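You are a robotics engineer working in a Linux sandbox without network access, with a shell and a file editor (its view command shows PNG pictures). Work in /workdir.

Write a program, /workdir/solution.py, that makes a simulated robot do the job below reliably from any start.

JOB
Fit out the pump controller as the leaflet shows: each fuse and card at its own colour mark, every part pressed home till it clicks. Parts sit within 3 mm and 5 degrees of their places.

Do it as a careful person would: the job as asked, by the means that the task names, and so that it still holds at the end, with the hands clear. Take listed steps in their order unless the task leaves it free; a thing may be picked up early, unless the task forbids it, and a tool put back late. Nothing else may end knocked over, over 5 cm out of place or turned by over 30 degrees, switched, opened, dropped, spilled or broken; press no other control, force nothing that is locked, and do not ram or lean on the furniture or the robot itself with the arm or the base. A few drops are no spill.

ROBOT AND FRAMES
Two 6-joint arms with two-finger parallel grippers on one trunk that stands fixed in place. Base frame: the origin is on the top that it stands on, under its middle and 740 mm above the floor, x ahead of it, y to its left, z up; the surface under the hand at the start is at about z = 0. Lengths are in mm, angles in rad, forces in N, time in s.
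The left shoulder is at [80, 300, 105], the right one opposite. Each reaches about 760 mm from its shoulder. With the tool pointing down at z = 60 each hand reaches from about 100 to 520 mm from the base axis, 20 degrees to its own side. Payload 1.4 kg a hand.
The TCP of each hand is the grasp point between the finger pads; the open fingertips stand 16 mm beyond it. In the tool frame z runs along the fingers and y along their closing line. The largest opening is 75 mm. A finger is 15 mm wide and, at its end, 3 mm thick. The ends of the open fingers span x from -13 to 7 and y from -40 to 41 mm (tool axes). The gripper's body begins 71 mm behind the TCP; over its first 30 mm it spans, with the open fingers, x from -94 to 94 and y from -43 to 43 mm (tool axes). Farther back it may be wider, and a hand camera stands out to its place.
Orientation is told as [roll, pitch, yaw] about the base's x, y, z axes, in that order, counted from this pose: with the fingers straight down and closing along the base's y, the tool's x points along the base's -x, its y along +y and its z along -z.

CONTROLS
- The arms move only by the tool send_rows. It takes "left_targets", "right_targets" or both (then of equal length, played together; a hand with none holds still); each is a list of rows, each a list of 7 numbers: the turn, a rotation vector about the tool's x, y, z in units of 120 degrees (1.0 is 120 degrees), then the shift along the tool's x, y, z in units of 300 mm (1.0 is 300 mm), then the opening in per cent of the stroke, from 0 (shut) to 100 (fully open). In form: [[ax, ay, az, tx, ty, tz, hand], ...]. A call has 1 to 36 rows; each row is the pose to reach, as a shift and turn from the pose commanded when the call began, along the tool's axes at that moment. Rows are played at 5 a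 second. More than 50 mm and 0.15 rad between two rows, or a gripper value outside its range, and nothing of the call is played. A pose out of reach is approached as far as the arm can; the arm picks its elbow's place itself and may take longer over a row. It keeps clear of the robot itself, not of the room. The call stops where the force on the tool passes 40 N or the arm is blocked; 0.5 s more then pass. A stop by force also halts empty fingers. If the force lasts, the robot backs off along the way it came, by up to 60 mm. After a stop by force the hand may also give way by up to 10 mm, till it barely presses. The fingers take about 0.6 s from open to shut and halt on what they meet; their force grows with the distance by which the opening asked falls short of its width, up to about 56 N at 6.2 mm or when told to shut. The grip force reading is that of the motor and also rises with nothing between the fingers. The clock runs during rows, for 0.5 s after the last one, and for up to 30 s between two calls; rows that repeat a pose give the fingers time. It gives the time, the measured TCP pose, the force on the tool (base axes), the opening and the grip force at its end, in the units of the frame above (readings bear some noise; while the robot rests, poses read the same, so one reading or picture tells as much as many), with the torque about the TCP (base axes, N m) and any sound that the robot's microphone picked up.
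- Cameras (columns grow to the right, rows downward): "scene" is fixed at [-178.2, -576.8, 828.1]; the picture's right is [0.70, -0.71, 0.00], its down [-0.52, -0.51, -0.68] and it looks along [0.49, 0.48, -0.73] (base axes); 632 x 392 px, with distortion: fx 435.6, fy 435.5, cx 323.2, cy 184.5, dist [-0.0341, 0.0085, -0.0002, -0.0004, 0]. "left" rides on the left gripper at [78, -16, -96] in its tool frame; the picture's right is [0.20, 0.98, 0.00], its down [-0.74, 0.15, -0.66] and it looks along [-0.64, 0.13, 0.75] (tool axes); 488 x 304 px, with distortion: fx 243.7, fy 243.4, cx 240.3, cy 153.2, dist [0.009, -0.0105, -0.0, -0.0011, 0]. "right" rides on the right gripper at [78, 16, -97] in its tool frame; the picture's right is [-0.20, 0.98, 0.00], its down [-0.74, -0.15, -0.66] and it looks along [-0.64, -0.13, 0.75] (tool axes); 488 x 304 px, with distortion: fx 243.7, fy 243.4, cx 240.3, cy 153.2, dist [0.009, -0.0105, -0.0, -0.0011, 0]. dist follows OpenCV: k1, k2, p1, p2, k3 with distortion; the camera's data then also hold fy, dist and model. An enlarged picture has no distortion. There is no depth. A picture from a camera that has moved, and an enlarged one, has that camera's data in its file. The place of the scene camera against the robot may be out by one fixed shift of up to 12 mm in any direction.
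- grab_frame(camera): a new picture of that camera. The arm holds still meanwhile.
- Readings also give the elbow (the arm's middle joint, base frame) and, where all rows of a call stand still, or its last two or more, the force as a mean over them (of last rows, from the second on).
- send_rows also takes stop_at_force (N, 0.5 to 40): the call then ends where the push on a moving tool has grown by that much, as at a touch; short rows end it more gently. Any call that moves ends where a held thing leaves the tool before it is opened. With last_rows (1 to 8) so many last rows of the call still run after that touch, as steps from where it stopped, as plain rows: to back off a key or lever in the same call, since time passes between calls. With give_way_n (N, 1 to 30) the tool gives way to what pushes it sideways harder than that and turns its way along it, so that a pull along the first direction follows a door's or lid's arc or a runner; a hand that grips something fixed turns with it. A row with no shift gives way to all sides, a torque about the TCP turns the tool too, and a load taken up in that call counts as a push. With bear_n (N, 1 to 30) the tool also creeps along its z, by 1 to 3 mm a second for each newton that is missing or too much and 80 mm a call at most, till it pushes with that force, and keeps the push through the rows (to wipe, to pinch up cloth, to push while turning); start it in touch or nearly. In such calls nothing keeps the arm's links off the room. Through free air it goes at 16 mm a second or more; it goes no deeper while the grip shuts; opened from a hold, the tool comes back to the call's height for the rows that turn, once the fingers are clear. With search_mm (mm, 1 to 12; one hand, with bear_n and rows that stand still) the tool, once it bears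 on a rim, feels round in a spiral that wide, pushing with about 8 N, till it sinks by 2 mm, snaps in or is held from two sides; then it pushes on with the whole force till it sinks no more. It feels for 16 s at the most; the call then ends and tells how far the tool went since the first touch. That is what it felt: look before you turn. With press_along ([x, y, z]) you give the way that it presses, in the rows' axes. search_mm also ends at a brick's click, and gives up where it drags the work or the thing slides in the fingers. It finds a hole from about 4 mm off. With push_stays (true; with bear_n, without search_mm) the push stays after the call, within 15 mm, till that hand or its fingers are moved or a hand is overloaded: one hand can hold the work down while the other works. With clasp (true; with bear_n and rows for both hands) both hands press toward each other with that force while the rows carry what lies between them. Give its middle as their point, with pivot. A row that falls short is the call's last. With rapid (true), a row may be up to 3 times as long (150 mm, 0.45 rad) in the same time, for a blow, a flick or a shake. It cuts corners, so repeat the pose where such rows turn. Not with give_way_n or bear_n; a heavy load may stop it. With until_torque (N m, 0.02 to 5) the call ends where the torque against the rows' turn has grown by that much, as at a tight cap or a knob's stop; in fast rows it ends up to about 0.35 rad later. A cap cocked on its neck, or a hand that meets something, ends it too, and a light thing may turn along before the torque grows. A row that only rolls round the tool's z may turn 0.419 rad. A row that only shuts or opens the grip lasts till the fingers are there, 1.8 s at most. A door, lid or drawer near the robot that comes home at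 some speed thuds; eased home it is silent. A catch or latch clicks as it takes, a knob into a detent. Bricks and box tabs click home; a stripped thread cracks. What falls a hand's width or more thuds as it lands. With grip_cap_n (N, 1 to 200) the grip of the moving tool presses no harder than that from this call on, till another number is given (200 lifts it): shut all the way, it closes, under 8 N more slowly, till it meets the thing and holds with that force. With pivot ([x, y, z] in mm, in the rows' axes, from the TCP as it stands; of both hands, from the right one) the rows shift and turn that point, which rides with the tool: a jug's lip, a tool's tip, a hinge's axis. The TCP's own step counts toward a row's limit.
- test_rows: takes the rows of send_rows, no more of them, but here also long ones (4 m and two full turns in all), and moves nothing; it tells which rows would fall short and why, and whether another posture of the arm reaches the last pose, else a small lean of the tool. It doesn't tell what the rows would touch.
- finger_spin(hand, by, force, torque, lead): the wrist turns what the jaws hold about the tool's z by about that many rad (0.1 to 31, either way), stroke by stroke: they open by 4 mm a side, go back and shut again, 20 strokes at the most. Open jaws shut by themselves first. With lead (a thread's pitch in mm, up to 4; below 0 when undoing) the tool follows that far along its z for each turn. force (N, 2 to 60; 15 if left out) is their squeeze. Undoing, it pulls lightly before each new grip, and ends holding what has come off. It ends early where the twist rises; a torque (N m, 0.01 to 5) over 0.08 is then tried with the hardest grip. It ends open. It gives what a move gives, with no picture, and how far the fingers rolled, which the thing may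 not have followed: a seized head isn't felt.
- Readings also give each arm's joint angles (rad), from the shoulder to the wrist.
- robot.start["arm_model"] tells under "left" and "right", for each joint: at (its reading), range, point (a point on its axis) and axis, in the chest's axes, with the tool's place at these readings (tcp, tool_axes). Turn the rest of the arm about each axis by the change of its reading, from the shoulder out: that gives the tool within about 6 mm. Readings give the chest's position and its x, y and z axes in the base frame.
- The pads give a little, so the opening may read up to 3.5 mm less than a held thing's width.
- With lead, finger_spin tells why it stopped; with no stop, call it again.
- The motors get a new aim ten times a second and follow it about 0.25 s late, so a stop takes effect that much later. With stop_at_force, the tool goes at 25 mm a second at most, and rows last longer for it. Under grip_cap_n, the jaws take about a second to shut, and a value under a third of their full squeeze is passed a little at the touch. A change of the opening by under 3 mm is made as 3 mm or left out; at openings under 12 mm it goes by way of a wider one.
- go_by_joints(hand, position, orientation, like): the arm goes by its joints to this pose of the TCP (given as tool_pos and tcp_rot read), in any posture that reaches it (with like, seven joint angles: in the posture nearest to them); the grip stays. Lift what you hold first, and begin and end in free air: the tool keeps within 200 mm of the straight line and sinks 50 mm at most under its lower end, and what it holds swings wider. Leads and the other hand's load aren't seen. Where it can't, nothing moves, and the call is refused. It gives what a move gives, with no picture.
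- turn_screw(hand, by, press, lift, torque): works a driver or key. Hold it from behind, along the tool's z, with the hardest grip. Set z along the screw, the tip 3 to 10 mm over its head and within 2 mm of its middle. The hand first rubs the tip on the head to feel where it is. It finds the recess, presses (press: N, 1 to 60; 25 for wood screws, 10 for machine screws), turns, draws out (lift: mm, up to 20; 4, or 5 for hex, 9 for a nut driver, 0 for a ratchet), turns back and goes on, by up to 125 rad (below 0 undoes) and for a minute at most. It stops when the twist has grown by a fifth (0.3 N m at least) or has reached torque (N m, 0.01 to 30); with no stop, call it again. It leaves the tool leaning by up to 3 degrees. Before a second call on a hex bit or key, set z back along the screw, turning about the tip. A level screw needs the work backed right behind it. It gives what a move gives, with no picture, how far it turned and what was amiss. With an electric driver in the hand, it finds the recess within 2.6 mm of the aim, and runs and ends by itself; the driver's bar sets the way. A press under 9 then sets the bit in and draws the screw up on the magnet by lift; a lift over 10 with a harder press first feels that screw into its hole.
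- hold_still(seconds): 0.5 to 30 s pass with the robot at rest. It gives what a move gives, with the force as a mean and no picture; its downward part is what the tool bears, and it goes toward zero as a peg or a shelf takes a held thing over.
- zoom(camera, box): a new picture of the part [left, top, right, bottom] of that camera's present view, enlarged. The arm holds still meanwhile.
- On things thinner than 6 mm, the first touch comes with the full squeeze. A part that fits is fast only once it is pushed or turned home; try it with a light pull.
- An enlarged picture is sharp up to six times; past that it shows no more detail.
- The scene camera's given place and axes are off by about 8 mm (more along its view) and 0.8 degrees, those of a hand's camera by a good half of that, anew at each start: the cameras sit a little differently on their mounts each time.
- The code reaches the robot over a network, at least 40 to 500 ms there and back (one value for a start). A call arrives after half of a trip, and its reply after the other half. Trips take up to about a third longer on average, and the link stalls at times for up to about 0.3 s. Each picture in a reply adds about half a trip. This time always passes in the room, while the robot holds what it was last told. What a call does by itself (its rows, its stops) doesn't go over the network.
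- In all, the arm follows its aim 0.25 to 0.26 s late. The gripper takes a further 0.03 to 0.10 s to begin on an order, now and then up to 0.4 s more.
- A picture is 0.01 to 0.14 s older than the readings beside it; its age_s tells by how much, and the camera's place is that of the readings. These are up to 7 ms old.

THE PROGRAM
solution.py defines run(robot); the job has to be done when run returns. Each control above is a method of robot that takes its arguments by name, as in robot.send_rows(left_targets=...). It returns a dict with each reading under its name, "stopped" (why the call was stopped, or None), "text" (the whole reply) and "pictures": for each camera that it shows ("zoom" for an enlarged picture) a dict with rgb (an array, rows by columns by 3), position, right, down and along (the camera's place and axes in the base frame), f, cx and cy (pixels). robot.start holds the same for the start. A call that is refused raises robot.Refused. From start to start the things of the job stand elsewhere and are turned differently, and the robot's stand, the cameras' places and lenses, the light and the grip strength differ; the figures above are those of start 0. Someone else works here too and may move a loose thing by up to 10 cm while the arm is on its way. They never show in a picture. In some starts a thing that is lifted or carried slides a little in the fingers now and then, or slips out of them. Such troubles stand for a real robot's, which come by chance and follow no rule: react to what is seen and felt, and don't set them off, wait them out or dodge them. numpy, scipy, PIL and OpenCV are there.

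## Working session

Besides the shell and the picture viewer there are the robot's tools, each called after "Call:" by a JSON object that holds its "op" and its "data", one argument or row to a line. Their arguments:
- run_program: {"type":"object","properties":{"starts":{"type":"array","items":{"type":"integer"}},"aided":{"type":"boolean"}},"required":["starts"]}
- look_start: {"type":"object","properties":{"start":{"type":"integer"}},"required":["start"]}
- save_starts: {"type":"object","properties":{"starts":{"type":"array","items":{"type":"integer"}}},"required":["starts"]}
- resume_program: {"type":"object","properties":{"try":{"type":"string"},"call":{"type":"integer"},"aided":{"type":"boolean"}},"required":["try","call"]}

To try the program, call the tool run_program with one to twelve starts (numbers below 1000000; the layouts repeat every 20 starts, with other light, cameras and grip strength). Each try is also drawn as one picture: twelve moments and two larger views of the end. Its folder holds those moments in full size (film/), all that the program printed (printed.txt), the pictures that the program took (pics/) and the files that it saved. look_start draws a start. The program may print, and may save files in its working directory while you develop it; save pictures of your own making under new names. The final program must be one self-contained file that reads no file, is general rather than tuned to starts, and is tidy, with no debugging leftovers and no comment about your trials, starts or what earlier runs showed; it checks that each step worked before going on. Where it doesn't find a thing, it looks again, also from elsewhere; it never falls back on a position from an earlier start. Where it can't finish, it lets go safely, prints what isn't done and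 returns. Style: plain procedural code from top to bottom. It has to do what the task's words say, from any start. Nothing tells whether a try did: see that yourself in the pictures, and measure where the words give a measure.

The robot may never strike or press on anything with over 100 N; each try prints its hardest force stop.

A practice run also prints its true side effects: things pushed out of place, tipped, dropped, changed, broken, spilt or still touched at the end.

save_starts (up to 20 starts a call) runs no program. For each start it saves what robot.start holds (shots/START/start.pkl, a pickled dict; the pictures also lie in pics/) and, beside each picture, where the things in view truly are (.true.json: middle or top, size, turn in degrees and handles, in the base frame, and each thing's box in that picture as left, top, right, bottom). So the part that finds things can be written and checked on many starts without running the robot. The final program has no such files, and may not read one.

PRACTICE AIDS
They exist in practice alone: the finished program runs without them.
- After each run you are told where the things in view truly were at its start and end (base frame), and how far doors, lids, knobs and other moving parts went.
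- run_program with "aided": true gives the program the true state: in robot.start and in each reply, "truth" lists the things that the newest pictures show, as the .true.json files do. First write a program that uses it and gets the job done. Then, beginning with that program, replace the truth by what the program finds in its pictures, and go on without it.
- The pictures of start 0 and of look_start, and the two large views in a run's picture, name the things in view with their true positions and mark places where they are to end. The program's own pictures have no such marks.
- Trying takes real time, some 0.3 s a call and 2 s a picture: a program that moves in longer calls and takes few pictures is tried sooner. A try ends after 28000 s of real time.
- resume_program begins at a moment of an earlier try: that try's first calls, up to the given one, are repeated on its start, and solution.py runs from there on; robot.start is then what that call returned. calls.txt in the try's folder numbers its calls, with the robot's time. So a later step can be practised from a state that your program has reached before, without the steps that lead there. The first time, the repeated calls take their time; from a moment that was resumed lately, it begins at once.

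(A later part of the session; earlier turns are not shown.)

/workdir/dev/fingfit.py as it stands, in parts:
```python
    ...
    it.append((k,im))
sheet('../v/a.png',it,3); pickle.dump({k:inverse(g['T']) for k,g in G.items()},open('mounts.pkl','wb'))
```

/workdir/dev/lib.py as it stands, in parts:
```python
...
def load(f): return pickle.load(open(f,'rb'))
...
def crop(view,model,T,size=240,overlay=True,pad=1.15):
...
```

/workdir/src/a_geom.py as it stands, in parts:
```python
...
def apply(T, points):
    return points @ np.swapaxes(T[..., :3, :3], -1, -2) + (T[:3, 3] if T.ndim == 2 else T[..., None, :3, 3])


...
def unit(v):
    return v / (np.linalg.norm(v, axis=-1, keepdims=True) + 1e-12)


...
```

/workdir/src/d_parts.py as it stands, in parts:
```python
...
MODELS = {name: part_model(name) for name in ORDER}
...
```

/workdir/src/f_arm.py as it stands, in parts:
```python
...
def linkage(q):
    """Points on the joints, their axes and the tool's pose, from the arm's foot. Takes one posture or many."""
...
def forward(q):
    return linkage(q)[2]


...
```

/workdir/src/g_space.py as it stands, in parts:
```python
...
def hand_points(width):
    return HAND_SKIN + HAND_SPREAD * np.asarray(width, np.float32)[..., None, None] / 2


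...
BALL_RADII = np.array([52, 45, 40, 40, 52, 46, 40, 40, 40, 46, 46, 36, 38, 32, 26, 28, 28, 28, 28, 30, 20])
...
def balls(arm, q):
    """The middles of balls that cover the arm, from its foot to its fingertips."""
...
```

```bash
cd /workdir && grep -h " steal " runs/012_start7/notes.txt | head -24 | cut -c1-150; for s in 7 17 4 5; do echo "== $s"; grep "hover\|SEARCH\|more\|RESULT\|found\|grasp" runs/012_start$s/notes.txt | grep -v "at grasp" | cut -c13-150 | sed 's/  */ /g' | head -42; done
```

```text
  41   94.4 p17 steal [-0.12 -0.24 -0.09  0.81  0.63 -0.66] [ 9.93 -6.42  0.02  2.27  2.26  8.2 ]
  42   96.2 p17 steal [ 0.02 -0.13  0.36 -0.75  0.71  0.02] [ 0.56  2.27 -1.53 -2.04  2.01  6.88]
  51  108.6 p20 steal [0.02 0.47 0.09 0.05 0.55 1.21] [ 3.24  5.01 -1.27  1.76  6.27  4.97]
  52  110.5 p20 steal [ 0.27 -0.15  0.38  0.08 -1.04 -0.88] [-1.68 -1.92 -1.07 -2.55  1.35  4.69]
  53  112.4 p20 steal [ 0.01  0.08 -0.03 -0.12  0.15  0.67] [ 0.95  1.02  1.42 -1.63  1.19  0.47]
  54  114.2 p20 steal [-0.22 -0.03 -0.09  0.3   0.2  -0.37] [-1.28  1.06 -3.35  4.75 -2.82 -2.78]
  61  139.0 p22 steal [-0.3  -0.16  0.28 -0.24  1.17  1.07] [-0.66  0.5   2.87 -1.33 -5.53  4.34]
  62  140.8 p22 steal [-0.11  0.03 -0.4  -1.04 -0.01 -0.51] [ 2.01  3.87 -8.07  5.94 -0.99 -4.91]
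  63  142.7 p22 steal [ 0.13 -0.55  0.52 -0.26 -0.97 -1.28] [-4.17 -4.21 -0.52 -3.86 -5.54  4.7 ]
  64  144.5 p22 steal [ 0.17  0.41 -0.1   0.86 -0.26 -0.05] [ 1.43  1.18 -0.41  1.78  7.42 -0.34]
  71  169.2 p24 steal [-0.63 -0.03 -0.29  0.4   0.4   0.95] [-3.05  6.11 -6.28  8.16 -7.63 -8.  ]
  72  171.1 p24 steal [ 0.15 -0.27 -0.05  0.22 -0.25 -0.96] [-1.43 -6.    4.8  -4.1  -1.79 -2.44]
  73  172.9 p24 steal [ 0.04  0.01  0.06 -1.07 -0.01  0.46] [ 2.01  3.12 -3.06 -0.57  0.59  3.08]
  74  174.8 p24 steal [-0.41  0.18  0.29  1.23  1.34  2.02] [-1.71  2.25  5.07  0.19 -2.36  3.44]
  81  200.0 p26 steal [-0.06 -0.86 -0.25 -2.61  0.05 -3.76] [  0.09  -5.13  -9.93   5.81 -12.29  -4.35]
  82  201.9 p26 steal [-0.04 -0.02 -0.18  0.07  0.42  1.04] [ 0.44 -1.44  6.43 -4.86 -0.61 -2.77]
  83  203.7 p26 steal [-0.1  -0.02 -0.07  0.35  0.15 -1.45] [-0.78 -0.92 -4.36  6.19 -1.25 -1.98]
  84  205.5 p26 steal [ 0.18  0.08  0.22 -0.17  0.62 -0.4 ] [ 2.35 -2.64  3.11 -2.13  3.25  6.16]
  91  230.2 p28 steal [-0.3   0.18  0.6   0.49  0.99  1.5 ] [-0.85  4.75 -0.99  2.24 -1.09  9.74]
  92  232.0 p28 steal [ 0.32 -0.1   0.21  0.08 -1.24  0.21] [-1.33 -1.37  2.65 -6.91  2.48  2.15]
  93  233.8 p28 steal [-0.08 -0.2  -0.03  0.27 -0.29 -0.95] [-2.39 -1.82 -1.7   1.89 -3.52 -2.91]
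  94  235.7 p28 steal [-0.    0.08 -0.31 -1.06  0.42 -1.25] [ 3.45  1.42 -6.81  6.24  0.92 -2.01]
 106  272.6 p31 steal [-0.05 -0.05 -0.14  0.73 -1.37 -0.83] [-4.95  3.02 -6.73  4.33 -1.07 -7.33]
 107  274.5 p31 steal [ 0.09  0.05  0.32  0.04 -0.26  0.07] [ 0.09  0.74 -0.35 -1.53  1.34  5.7 ]
== 7
p16 found wireless 0.72 0.50 [-0.01 0.01 1. ]
p16 grasp left 0.52 25.00 0.47 [ 9.8 0. 16.6] [0. 1. 0.] [ 0. 0. -1.]
p20 hover rot [ 0.22 -0.03 0.08] pos [-0.28 0.2 11.39]
p20 SEARCH wireless (0, 0, 0) 2 18s rot [-0.43 0.87 0.44] pos [-1.55 -0.4 3.19] [-1.6, 2.3, 9.2] 23.90 None [0.0, 0.1, -3.1] 
p22 hover rot [-0.17 0.41 0.11] pos [-0.06 -0.26 11.06]
p22 SEARCH wireless (0.8, 0, 0) 2 18s rot [-0.79 0.35 -0.11] pos [-0.13 -1.63 8.37] [1.6, 1.4, 10.1] 23.90 None [0.0, 0.0, -0.5] 
p24 hover rot [ 0.41 0.18 -0.29] pos [-1.27 -0.14 9.02]
p24 SEARCH wireless (0, -1.5, 0) 3 18s rot [-0.29 1.01 -0.85] pos [-2.15 -0.36 3.52] [0.5, -0.1, 10.0] 23.90 None [0.1, -0.1, -2.7] 
p26 hover rot [-0.19 0.08 1.78] pos [ 0.16 0.62 11.41]
p26 SEARCH wireless (0, 0, 2) 2 18s rot [-0.64 0.13 0.98] pos [ 0.27 -0.56 7.82] [1.8, 0.3, 9.4] 23.90 None [-0.2, 0.1, 0.0] 
p28 hover rot [0.01 0.07 0.31] pos [ 1.08 0.41 12.24]
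p28 SEARCH wireless (0, 0, 0) 1 18s rot [-0.33 0.29 -0.32] pos [ 0.54 -0.18 7.88] [1.5, 0.5, 9.7] 23.90 None [-0.1, 0.0, 0.0] 
p29 RESULT wireless 0.37 [-1.41 0.24 3.54] [-1.46 0.1 4.83]
p30 found yellow fuse 1.55 0.54 [ 0. -0. 1.]
p30 grasp right 1.41 5.05 0.93 [ 0. -1.53 16.6 ] [-1. -0. -0.] [ 0. 0. -1.]
p34 hover rot [ 0.12 -0.03 -0.19] pos [-0.29 0.79 11.24]
p34 SEARCH yellow fuse (0, 0, 0) 2 7s rot [-0.32 -1.63 -0.23] pos [0.82 0.03 0.38] [0.2, 0.6, 2.3] 4.20 snap [-0.5, 0.0, -5.4] ): it sank 
p36 hover rot [-0.22 0.5 0.19] pos [-0.44 -0.54 9.7 ]
p36 SEARCH yellow fuse (0.8, 0, 0) 2 17s rot [ 0.07 -0.8 0.53] pos [ 2.13 -0.28 5.94] [-1.2, -1.3, 9.0] 4.20 None [0.1, -0.1, 0.0] 
p38 hover rot [ 0.25 -0.01 -0.1 ] pos [ 0.75 -0.62 12.19]
p38 SEARCH yellow fuse (0, -1.5, 0) 3 18s rot [-0.47 -0.53 -0.58] pos [ 2.09 -1.51 5.26] [-3.8, -0.3, 10.8] 4.20 None [0.2, 0.3, 0.1] 
p40 hover rot [-0.01 -0.2 2.34] pos [-0.25 -0.05 9.56]
p40 SEARCH yellow fuse (0, 0, 2) 2 19s rot [ 1.79 -0.39 1. ] pos [ 1.21 0.3 -0.04] [1.3, 2.5, 2.7] 4.20 snap [0.0, 0.6, -6.6] ): it sa
p42 hover rot [-0.22 0.18 0.06] pos [-0.11 -0.98 9.6 ]
p42 SEARCH yellow fuse (0, 0, 0) 1 10s rot [ 0.63 -0.83 -0.19] pos [ 0.74 -0.3 0.24] [0.0, 1.3, 0.6] 4.20 snap [-0.2, 0.3, -5.7] ): the 
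p43 RESULT yellow fuse 0.67 [ 0.16 -1.56 -0.22] [ 0.16 -1.55 1. ]
p44 found red card 2.85 0.71 [-0.04 -0. 1. ]
p44 grasp left 1.37 10.90 0.92 [ 0. 7.07 26.7 ] [1. 0. 0.] [ 0. -0. -1.]
p48 hover rot [-0.27 -0.07 0.01] pos [ 0.39 0.14 11.36]
p48 SEARCH red card (0, 0, 0) 2 16s rot [ 0.15 -1.07 -0.1 ] pos [0.5 1.61 0.3 ] [-0.6, -0.6, 0.3] 10.40 snap [0.2, 0.0, -5.9] : it sank a
p50 hover rot [ 0.11 -0.09 0.03] pos [ 0.41 -0.53 15.04]
p50 SEARCH red card (0.8, 0, 0) 2 7s rot [-0.02 -2.88 -0.1 ] pos [0.62 1.23 0.45] [0.1, 0.1, -0.2] 10.40 snap [-0.9, 0.2, -5.8] : it sank 
p52 hover rot [-0.06 -0.11 0.23] pos [ 0.27 -2.26 12.93]
p52 SEARCH red card (0, -1.5, 0) 3 18s rot [-0.29 0.17 1.2 ] pos [ 2.09 -1.99 6.69] [-1.3, -1.4, 13.2] 10.40 None [0.2, 0.0, 0.0] 
p54 hover rot [-0.12 -0.16 1.96] pos [-0.23 -1.25 12.88]
p54 SEARCH red card (0, 0, 2) 2 7s rot [-0.62 -2.56 0.36] pos [0.27 1.02 0.52] [0.2, 0.1, -0.3] 10.40 snap [-1.8, 0.8, -7.4] : it sank an
p56 hover rot [0.18 0. 0.29] pos [-1.41 0.72 8.81]
p56 SEARCH red card (0, 0, 0) 1 5s rot [-0.68 -3.39 0.24] pos [0.39 1.21 0.54] [-0.3, 0.0, -0.9] 10.40 snap [-1.3, 0.0, -5.9] : it sank a
p57 RESULT red card 0.50 [-0.86 0.51 0.11] [-0.47 0.43 0.4 ]
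== 17
p16 found wireless 0.73 0.52 [-0. -0.03 1. ]
p16 no grasp
p17 found yellow fuse 1.43 0.49 [ 0.01 -0.01 1. ]
p17 grasp right 1.41 5.05 0.93 [ 0. -1.53 16.6 ] [-1. -0. -0.] [ 0. 0. -1.]
p21 hover rot [ 0.09 -0.29 0.16] pos [ 0.75 2.25 12.22]
p21 SEARCH yellow fuse (0, 0, 0) 2 18s rot [ 0.17 -1.3 -1.01] pos [2.36 2.15 5.98] [0.8, 1.0, 10.0] 4.00 None [0.0, 0.0, 0.0] 
p23 hover rot [-0.1 0.23 -0.16] pos [ 0.13 -0.83 9.77]
p23 SEARCH yellow fuse (0.8, 0, 0) 2 18s rot [ 0.08 -1.1 -0.98] pos [ 1.79 -0.38 6.47] [-1.7, -0.9, 9.0] 4.00 None [-0.1, -0.1, 0.0] 
p25 hover rot [ 0.06 0. -0.07] pos [-1.06 -0.87 12.51]
p25 SEARCH yellow fuse (0, -1.5, 0) 3 5s rot [ 0.08 -0.68 -0.05] pos [-0.35 -0.08 1.03] [1.0, 2.1, 2.8] 4.00 snap [-0.2, 1.1, -6.4] ): it
p27 hover rot [ 0.16 -0.14 1.86] pos [ 0.25 0.36 12.59]
p27 SEARCH yellow fuse (0, 0, 2) 2 18s rot [ 0.22 -1.18 1.26] pos [ 1.38 -0.43 6.25] [-3.7, -3.7, 8.4] 4.00 None [0.0, 0.0, 0.0] 
p29 hover rot [ 0.13 -0.14 -0.28] pos [ 0.65 0.94 12.42]
p29 SEARCH yellow fuse (0, 0, 0) 1 18s rot [-0.3 0.11 0.18] pos [-0.38 -0.64 0.94] [-0.2, 0.4, 1.7] 4.00 snap [0.1, 0.0, -5.8] ): it s
p30 RESULT yellow fuse 0.53 [-0.59 0.08 0.24] [ 0.04 -0.07 1.03]
p31 found green fuse 1.90 0.61 [ 0.13 -0.05 0.99]
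p31 grasp right 1.41 5.05 0.93 [ 0. -1.53 16.6 ] [-1. -0. -0.] [ 0. 0. -1.]
p35 hover rot [-0.08 -0.02 -0.17] pos [-0.56 -0.36 11.25]
p35 SEARCH green fuse (0, 0, 0) 2 4s rot [-0.62 -0.19 -0.26] pos [-0.55 0.36 1.09] [0.1, 1.2, 1.6] 4.00 snap [0.0, 1.6, -5.7] ): it sank
p37 hover rot [-0.02 0.02 0.1 ] pos [ 1.39 0. 10.17]
p37 SEARCH green fuse (0.8, 0, 0) 2 18s rot [-0.53 -0.96 -1.25] pos [ 2.44 -0.39 6.53] [-0.4, 0.7, 9.4] 4.00 None [0.1, 0.0, -0.1] 
p39 hover rot [-0.21 0. -0.16] pos [ 0.31 -1.49 11.72]
p39 SEARCH green fuse (0, -1.5, 0) 3 18s rot [-0.78 -0.22 -0.03] pos [ 1.39 -2.59 6.62] [-1.2, 1.6, 11.9] 4.00 None [0.3, -0.1, -0.1] 
p41 hover rot [-0.2 0.18 2.17] pos [-1.87 0.19 9.66]
p41 SEARCH green fuse (0, 0, 2) 2 18s rot [ 0.46 -0.08 -0. ] pos [ 0.18 -0.83 2.87] [-2.0, 2.6, 11.6] 4.00 None [0.1, 0.1, -3.4] 
p43 hover rot [-0.03 0.01 0.03] pos [ 0.43 0.73 10.3 ]
p43 SEARCH green fuse (0, 0, 0) 1 18s rot [-1.01 0.22 0.03] pos [ 0.11 -0.04 0.24] [-2.4, 0.2, 9.6] 4.00 None [0.1, 0.4, -4.5] 
p44 RESULT green fuse 0.52 [4.79 0.34 1.16] [0.06 0.15 1.43]
== 4
p16 found converter 2.55 0.64 [-0.03 -0. 1. ]
p16 grasp right 0.48 24.80 0.89 [ 0. -15.94 19.03] [-1. -0. -0.] [ 0. 0.26 -0.97]
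p17 found wireless 2.36 0.58 [-0.01 0. 1. ]
p17 grasp right 1.03 19.80 0.68 [-3.05 1. 21.1 ] [-1. -0. -0.] [ 0. 0. -1.]
p21 hover rot [ 0.02 -0.03 0.12] pos [-0.5 -1.28 10.2 ]
p21 SEARCH wireless (0, 0, 0) 2 18s rot [-0.11 -1.68 -0.57] pos [ 0.34 -0.96 7.93] [0.7, -0.5, 9.4] 18.80 None [-0.1, -0.2, 0.1] 
p23 hover rot [-0.14 0.08 -0.18] pos [ 0.97 -0.25 12.2 ]
p23 SEARCH wireless (0.8, 0, 0) 2 10s rot [-0.45 -0.04 -0.77] pos [-0.27 -0.51 1.42] [-0.8, 0.2, -2.2] 18.80 snap [-1.5, 0.1, -6.7] ): it
p25 hover rot [ 0.17 -0.24 0.02] pos [-0.44 -0.97 10.08]
p25 SEARCH wireless (0, -1.5, 0) 3 10s rot [-0.72 0.27 -0.41] pos [-0.28 -0.35 1.3 ] [0.1, 0.9, 1.6] 18.80 snap [-0.5, 0.5, -5.9] ): it 
p27 hover rot [0.01 0.22 2.32] pos [ 0.45 -0.61 10.63]
p27 SEARCH wireless (0, 0, 2) 2 18s rot [0.17 0.62 0.85] pos [ 0.89 -0.38 3.98] [-2.0, 0.5, 9.8] 18.80 None [0.0, 0.0, -2.8] 
p29 hover rot [ 0.16 -0.04 -0.21] pos [-0.8 -0.04 10.65]
p29 SEARCH wireless (0, 0, 0) 1 15s rot [-0.26 -0.95 -0.88] pos [ 0.11 -0.74 1.6 ] [-0.5, -0.2, -0.1] 18.80 snap [-0.3, 0.2, -5.6] ): it 
p30 RESULT wireless 0.60 [ 1.14 -1.43 -0.87] [0.04 0.02 0.77]
== 5
p16 found converter 2.50 0.60 [ 0.03 -0.09 1. ]
p16 grasp left 1.40 31.80 0.96 [-2.25 0. 17.63] [0. 1. 0.] [ 0. 0. -1.]
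p20 hover rot [-0.19 0.14 -0.02] pos [ 0.37 -0.02 11.34]
p20 SEARCH converter (0, 0, 0) 2 18s rot [-0.85 -0.54 0.49] pos [1.42 0.01 6.03] [0.1, 0.2, 10.6] 31.00 None [0.1, -0.2, 0.0] 
(job, arm, target @ inverse(arm["in_hand"]), -EZ, .3, 4, apply(arm["in_hand"], -length * EZ)); where("hover")
p23 found relay 2.08 0.38 [ 0.02 0.24 -0.97]
p23 grasp right 1.45 25.50 0.96 [-2.33 0. 17.12] [0. 1. 0.] [ 0. 0. -1.]
p27 hover rot [-0.1 -0.16 0.1 ] pos [ 0.35 0.26 15.47]
p27 SEARCH relay (0, 0, 0) 2 18s rot [ 0.08 -0.16 0.5 ] pos [-1.44 2.33 -0.76] [-2.9, -4.0, 9.5] 25.20 None [0.1, 0.1, -5.1] 
p29 hover rot [-0.8 0.86 0.12] pos [-0.45 -0.71 4.29]
p29 SEARCH relay (0.8, 0, 0) 2 20s rot [ 0.68 -1.05 0.58] pos [-0.72 2.24 -2.9 ] [-1.7, -3.1, 10.8] 25.20 snap [0.2, 0.2, -2.0] 
p31 hover rot [-0.04 0.01 0.04] pos [-1.46 -1.57 14.42]
p31 SEARCH relay (0, -1.5, 0) 3 20s rot [ 1.22 -1.95 0.34] pos [ 0.39 1.57 -0.84] [-0.5, -0.9, 9.6] 25.20 None [0.3, 0.3, -1.9] 
p33 hover rot [-0.74 1.07 1.63] pos [-0.54 -0.6 4.8 ]
p33 SEARCH relay (0, 0, 2) 2 19s rot [ 0.8 -0.96 1.41] pos [-0.49 2.47 -2.29] [0.2, -1.1, 11.4] 25.20 None [0.1, 0.2, -2.1] 
p35 hover rot [-0.19 0.25 0.06] pos [-1.99 -0.58 15.71]
p35 SEARCH relay (0, 0, 0) 1 17s rot [ 5.42 -5.08 -1.15] pos [7.86 7.76 9.16] [2.0, 0.9, 10.8] 25.20 pop [6.0, 3.9, 3.0] 
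p36 RESULT relay 0.11 [ 0.41 -0.54 1.36] [-0.34 -0.15 0.4 ]
p37 found red card 2.21 0.57 [-0.02 0. 1. ]
p37 grasp left 0.85 10.90 0.90 [ 0. -9.07 44.7 ] [1. 0. 0.] [ 0. -0. -1.]
```

```bash
cd /workdir/dev && cat > t.py <<'E'
from lib import *
import re,collections
P=load('../runs/012_start2/probe.pk'); arms=load('../runs/012_start2/arms.pk'); arm=arms['left']
c=collections.Counter(re.sub(r'[-\d.]+','#',t)[:230] for q,t in P)
for k,v in c.most_common(6): print(v,k)
ims=[]
for s in (18,7,2,4):
    for v in load(f'../runs/012_start{s}/room.pk'): ims.append(v['rgb']); print(s,v['camera'][:3,3])
im=np.vstack([np.hstack(ims[i:i+3]) for i in range(0,len(ims)-2,3)])
cv2.imwrite('../v/a.png',im[...,::-1])
E
python t.py
```

```text
174 every row is in reach
33 left hand would fall short: row # (row #: the arm would meet the robot's body; short by # mm and # rad; another posture of the arm reaches the last pose)
32 left hand would fall short: row # (row #: the arm would meet the robot's body; short by # mm and # rad; no clear posture reaches the last pose from here; it does with the tool turned by [#, #, #] rad about the base axes)
5 left hand would fall short: row # (row #: the arm would meet the robot's body; short by # mm and # rad; no clear posture reaches the last pose from here)
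3 left hand would fall short: row # (row #: joint # at its end (# is at the shoulder); short by # mm and # rad; another posture of the arm reaches the last pose)
2 left hand would fall short: row # (row #: joint # at its end (# is at the shoulder); short by # mm and # rad; no clear posture reaches the last pose from here; it does with the tool turned by [#, #, #] rad about the base axes)
18 [134.6   62.68 266.16]
18 [-101.94  102.97  358.9 ]
18 [147.33 -22.65 558.87]
7 [170.66 103.96 275.36]
7 [-124.76   96.79  347.65]
7 [156.38 -27.09 615.53]
2 [ 63.91  20.97 180.98]
2 [-80.18 -21.45 283.22]
2 [ 53.01  -7.91 271.76]
4 [120.37  97.99 283.07]
4 [-103.62   69.28  365.73]
4 [105.86  56.29 571.9 ]
```

View /workdir/v/a.png

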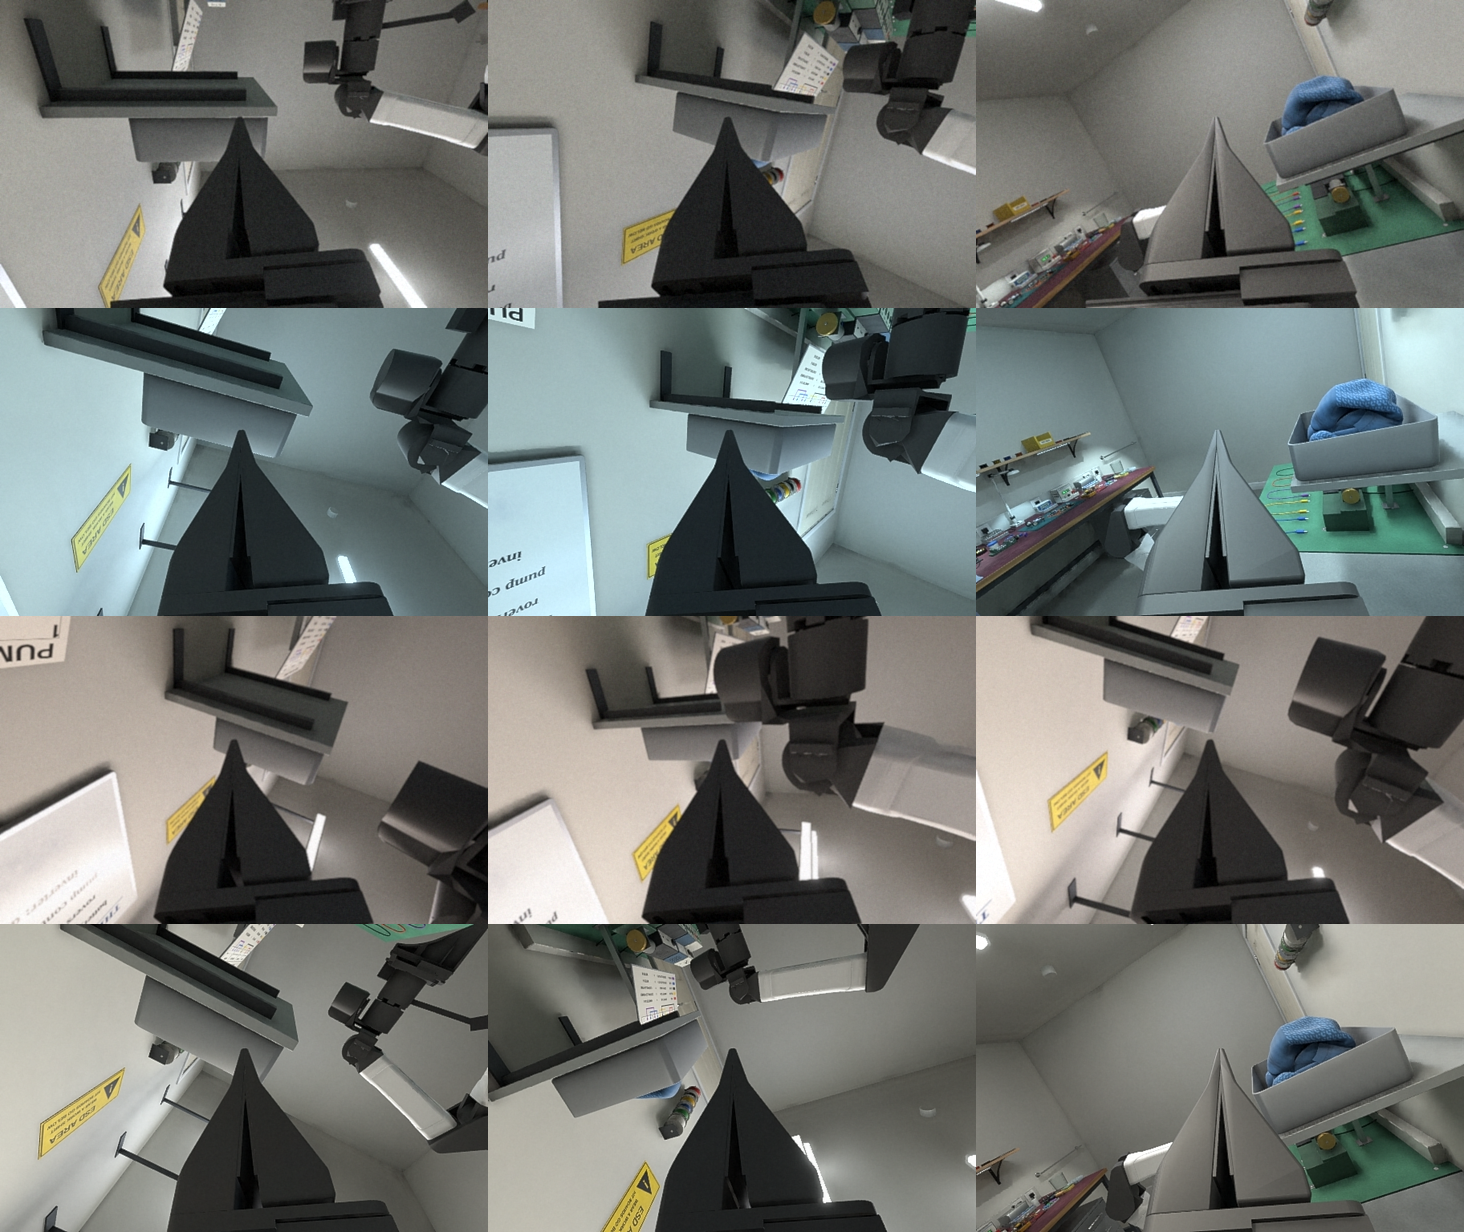

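```bash
cd /workdir/dev && cat > t.py <<'E'
from lib import *
V={s:load(f'../runs/012_start{s}/room.pk') for s in (18,7,2,4)}
def tri(obs):
    A=[];b=[]
    for s,i,u,v in obs:
        w=V[s][i]; d=unit(w['camera'][:3,:3]@np.r_[(np.array([u,v])-w['c'])/w['f'],1]); M=np.eye(3)-np.outer(d,d); A.append(M); b.append(M@w['camera'][:3,3])
    p=np.linalg.lstsq(np.vstack(A),np.concatenate(b),rcond=None)[0]; print(p,[round(np.linalg.norm(a@p-c)) for a,c in zip(A,b)])
tri([(18,0,277,108),(18,1,352,110),(18,2,309,182),(7,0,311,94),(7,1,352,110),(7,2,316,177),(2,0,333,129),(2,2,257,67),(4,0,297,116),(4,2,309,206)])
tri([(18,2,292,141),(7,2,314,135),(4,2,278,171),(7,0,270,171),(2,0,315,168),(2,2,241,117)])
tri([(18,0,42,108),(18,1,148,77),(7,0,44,30),(7,1,162,95),(2,0,167,75),(2,1,105,106)])
P=load('../runs/012_start2/probe.pk'); arms=load('../runs/012_start2/arms.pk'); arm=arms['left']
q=np.array([p[0] for p in P]); bad=np.array(['body' in p[1] for p in P]); B=balls(arm,q)
own=(np.linalg.norm(B[:,11:,None]-B[:,None,:4],axis=-1)-BALL_RADII[11:,None]-BALL_RADII[:4])
o=own.min((1,2))
for a in range(-15,45,5): m=(o>=a)&(o<a+5); print(a,m.sum(),bad[m].sum())
for i in np.argsort(-o*bad)[:8]: print(round(o[i]),np.unravel_index(own[i].argmin(),own[i].shape),q[i],forward(q[i])[:3,3])
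E
python t.py
```

```text
[ 34.64 507.57 367.59] [17, 55, 22, 7, 47, 21, 25, 25, 12, 37]
[ 64.25 447.4  469.25] [6, 7, 7, 30, 19, 13]
[408.11 440.05 361.14] [9, 4, 7, 6, 9, 6]
-15 24 19
-10 13 6
-5 14 6
0 22 8
5 23 8
10 25 3
15 29 6
20 20 3
25 26 3
30 18 4
35 15 2
40 21 2
44 (np.int64(0), np.int64(1)) [-0.19 -2.56  2.72  0.43 -0.46  0.96] [221.63  66.26  72.37]
42 (np.int64(2), np.int64(1)) [-0.33 -2.53  2.6   0.46  0.07  0.56] [235.09 -67.54  83.12]
37 (np.int64(0), np.int64(1)) [-0.44 -2.4   2.63  0.7   0.46  1.41] [ 175.81 -120.45   27.18]
36 (np.int64(2), np.int64(0)) [-0.76 -1.58  2.21  1.35  0.65  1.27] [  39.85 -131.2    12.74]
34 (np.int64(2), np.int64(1)) [ 0.39 -2.51  2.53  0.57  0.2   0.52] [225.99  79.74  92.12]
33 (np.int64(3), np.int64(1)) [ 0.84 -2.34  2.65  0.65 -0.54  0.84] [ 26.11 199.48  35.54]
31 (np.int64(2), np.int64(0)) [ 0.69 -1.87  2.48  0.51  0.83  0.5 ] [225.07  45.49  14.98]
30 (np.int64(2), np.int64(0)) [ 0.84 -2.58  2.67  0.48  0.02  0.51] [139.57 182.53  60.02]
```

```bash
cd /workdir/dev && cat > t.py <<'E'
from lib import *
import re
P=load('../runs/012_start2/probe.pk'); arms=load('../runs/012_start2/arms.pk'); arm=arms['left']
q=np.array([p[0] for p in P]); bad=np.array(['body' in p[1] for p in P]); hard=np.array(['no clear' in p[1] for p in P])&bad; B=balls(arm,q)
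own=(np.linalg.norm(B[:,11:,None]-B[:,None,:4],axis=-1)-BALL_RADII[11:,None]-BALL_RADII[:4])
o=own.min((1,2)); print(arm['q'])
for a in range(-15,45,5): m=(o>=a)&(o<a+5); print(a,m.sum(),bad[m].sum(),hard[m].sum())
# hand points to the foot's axis and to the upper arm
T=forward(q); pts=apply(T,hand_points(22.5)); L=linkage(q)[0]
def seg(p,a,b):
    t=np.clip(((p-a[:,None])*(b-a)[:,None]).sum(-1)/((b-a)**2).sum(-1)[:,None],0,1); return np.linalg.norm(p-a[:,None]-t[...,None]*(b-a)[:,None],axis=-1).min(1)
d0=seg(pts,L[:,0]*0,L[:,0]*1.0); d1=seg(pts,L[:,1],L[:,2])
for i in np.argsort(-o*bad)[:16]: print(round(o[i]),hard[i],round(d0[i]),round(d1[i]),q[i],T[i,:3,3],re.findall(r'short by [\d.]+',P[i][1]))
for a in range(30,130,10): m=(np.minimum(d0,d1)>=a)&(np.minimum(d0,d1)<a+10); print(a,m.sum(),bad[m].sum(),hard[m].sum())
E
python t.py
```

```text
[ 0.3  -1.95  1.91  1.54  0.    0.  ]
-15 24 19 16
-10 13 6 6
-5 14 6 3
0 22 8 4
5 23 8 4
10 25 3 0
15 29 6 1
20 20 3 1
25 26 3 1
30 18 4 1
35 15 2 0
40 21 2 0
44 False 103 89 [-0.19 -2.56  2.72  0.43 -0.46  0.96] [221.63  66.26  72.37] ['short by 53.0']
42 False 100 93 [-0.33 -2.53  2.6   0.46  0.07  0.56] [235.09 -67.54  83.12] ['short by 97.0']
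37 False 111 91 [-0.44 -2.4   2.63  0.7   0.46  1.41] [ 175.81 -120.45   27.18] ['short by 151.0']
36 False 91 88 [-0.76 -1.58  2.21  1.35  0.65  1.27] [  39.85 -131.2    12.74] ['short by 153.0']
34 False 93 81 [ 0.39 -2.51  2.53  0.57  0.2   0.52] [225.99  79.74  92.12] ['short by 39.0']
33 False 84 71 [ 0.84 -2.34  2.65  0.65 -0.54  0.84] [ 26.11 199.48  35.54] ['short by 145.0']
31 False 82 95 [ 0.69 -1.87  2.48  0.51  0.83  0.5 ] [225.07  45.49  14.98] ['short by 86.0']
30 True 82 80 [ 0.84 -2.58  2.67  0.48  0.02  0.51] [139.57 182.53  60.02] ['short by 109.0']
28 True 84 85 [-0.71 -1.35  2.3   1.5   0.89 -0.95] [ -28.81 -174.88   80.34] ['short by 17.0']
28 False 97 79 [-0.79 -1.87  2.55  0.98  0.94 -1.05] [ -39.93 -182.88   59.04] ['short by 131.0']
25 False 68 91 [ 0.16 -2.21  2.71  0.36 -0.84 -0.53] [166.94 137.5   18.74] ['short by 89.0']
24 False 77 83 [ 0.66 -1.67  2.22  1.5   1.    1.61] [162.41 -20.36  56.29] ['short by 59.0']
20 True 79 75 [-0.4  -1.26  2.08  1.72  0.1  -1.5 ] [ 49.09 -85.9   40.57] ['short by 21.0']
20 False 68 58 [-0.92 -2.18  2.63  0.77  0.97 -0.72] [ -53.08 -184.04   64.8 ] ['short by 234.0']
20 True 74 81 [-0.58 -1.75  2.52  1.15  0.91 -1.36] [  -5.18 -185.3    59.44] ['short by 24.0']
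20 False 80 74 [ 0.7  -2.17  2.38  1.   -0.13  0.67] [ 97.81 146.1   38.39] ['short by 79.0']
30 19 10 9
40 36 16 10
50 44 18 6
60 42 6 2
70 46 6 2
80 33 6 2
90 21 2 0
100 1 0 0
110 0 0 0
120 0 0 0
```

```bash
cd /workdir/dev && cat > t.py <<'E'
from lib import *
ims=[]
for s,nm in ((18,'wireless'),(7,'wireless'),(4,'wireless'),(8,'converter')):
    H=[h for h in load(f'../runs/012_start{s}/hand.pk') if h[0]==nm]
    row=[]
    for name,v,T in (H[0],H[2],H[-1]):
        row+= [crop(v,MODELS[name],T,230,False),crop(v,MODELS[name],T,230,True)]
    ims.append(np.hstack(row))
cv2.imwrite('../v/a.png',np.vstack(ims)[...,::-1])
E
python t.py
```

```text
(no output)
```

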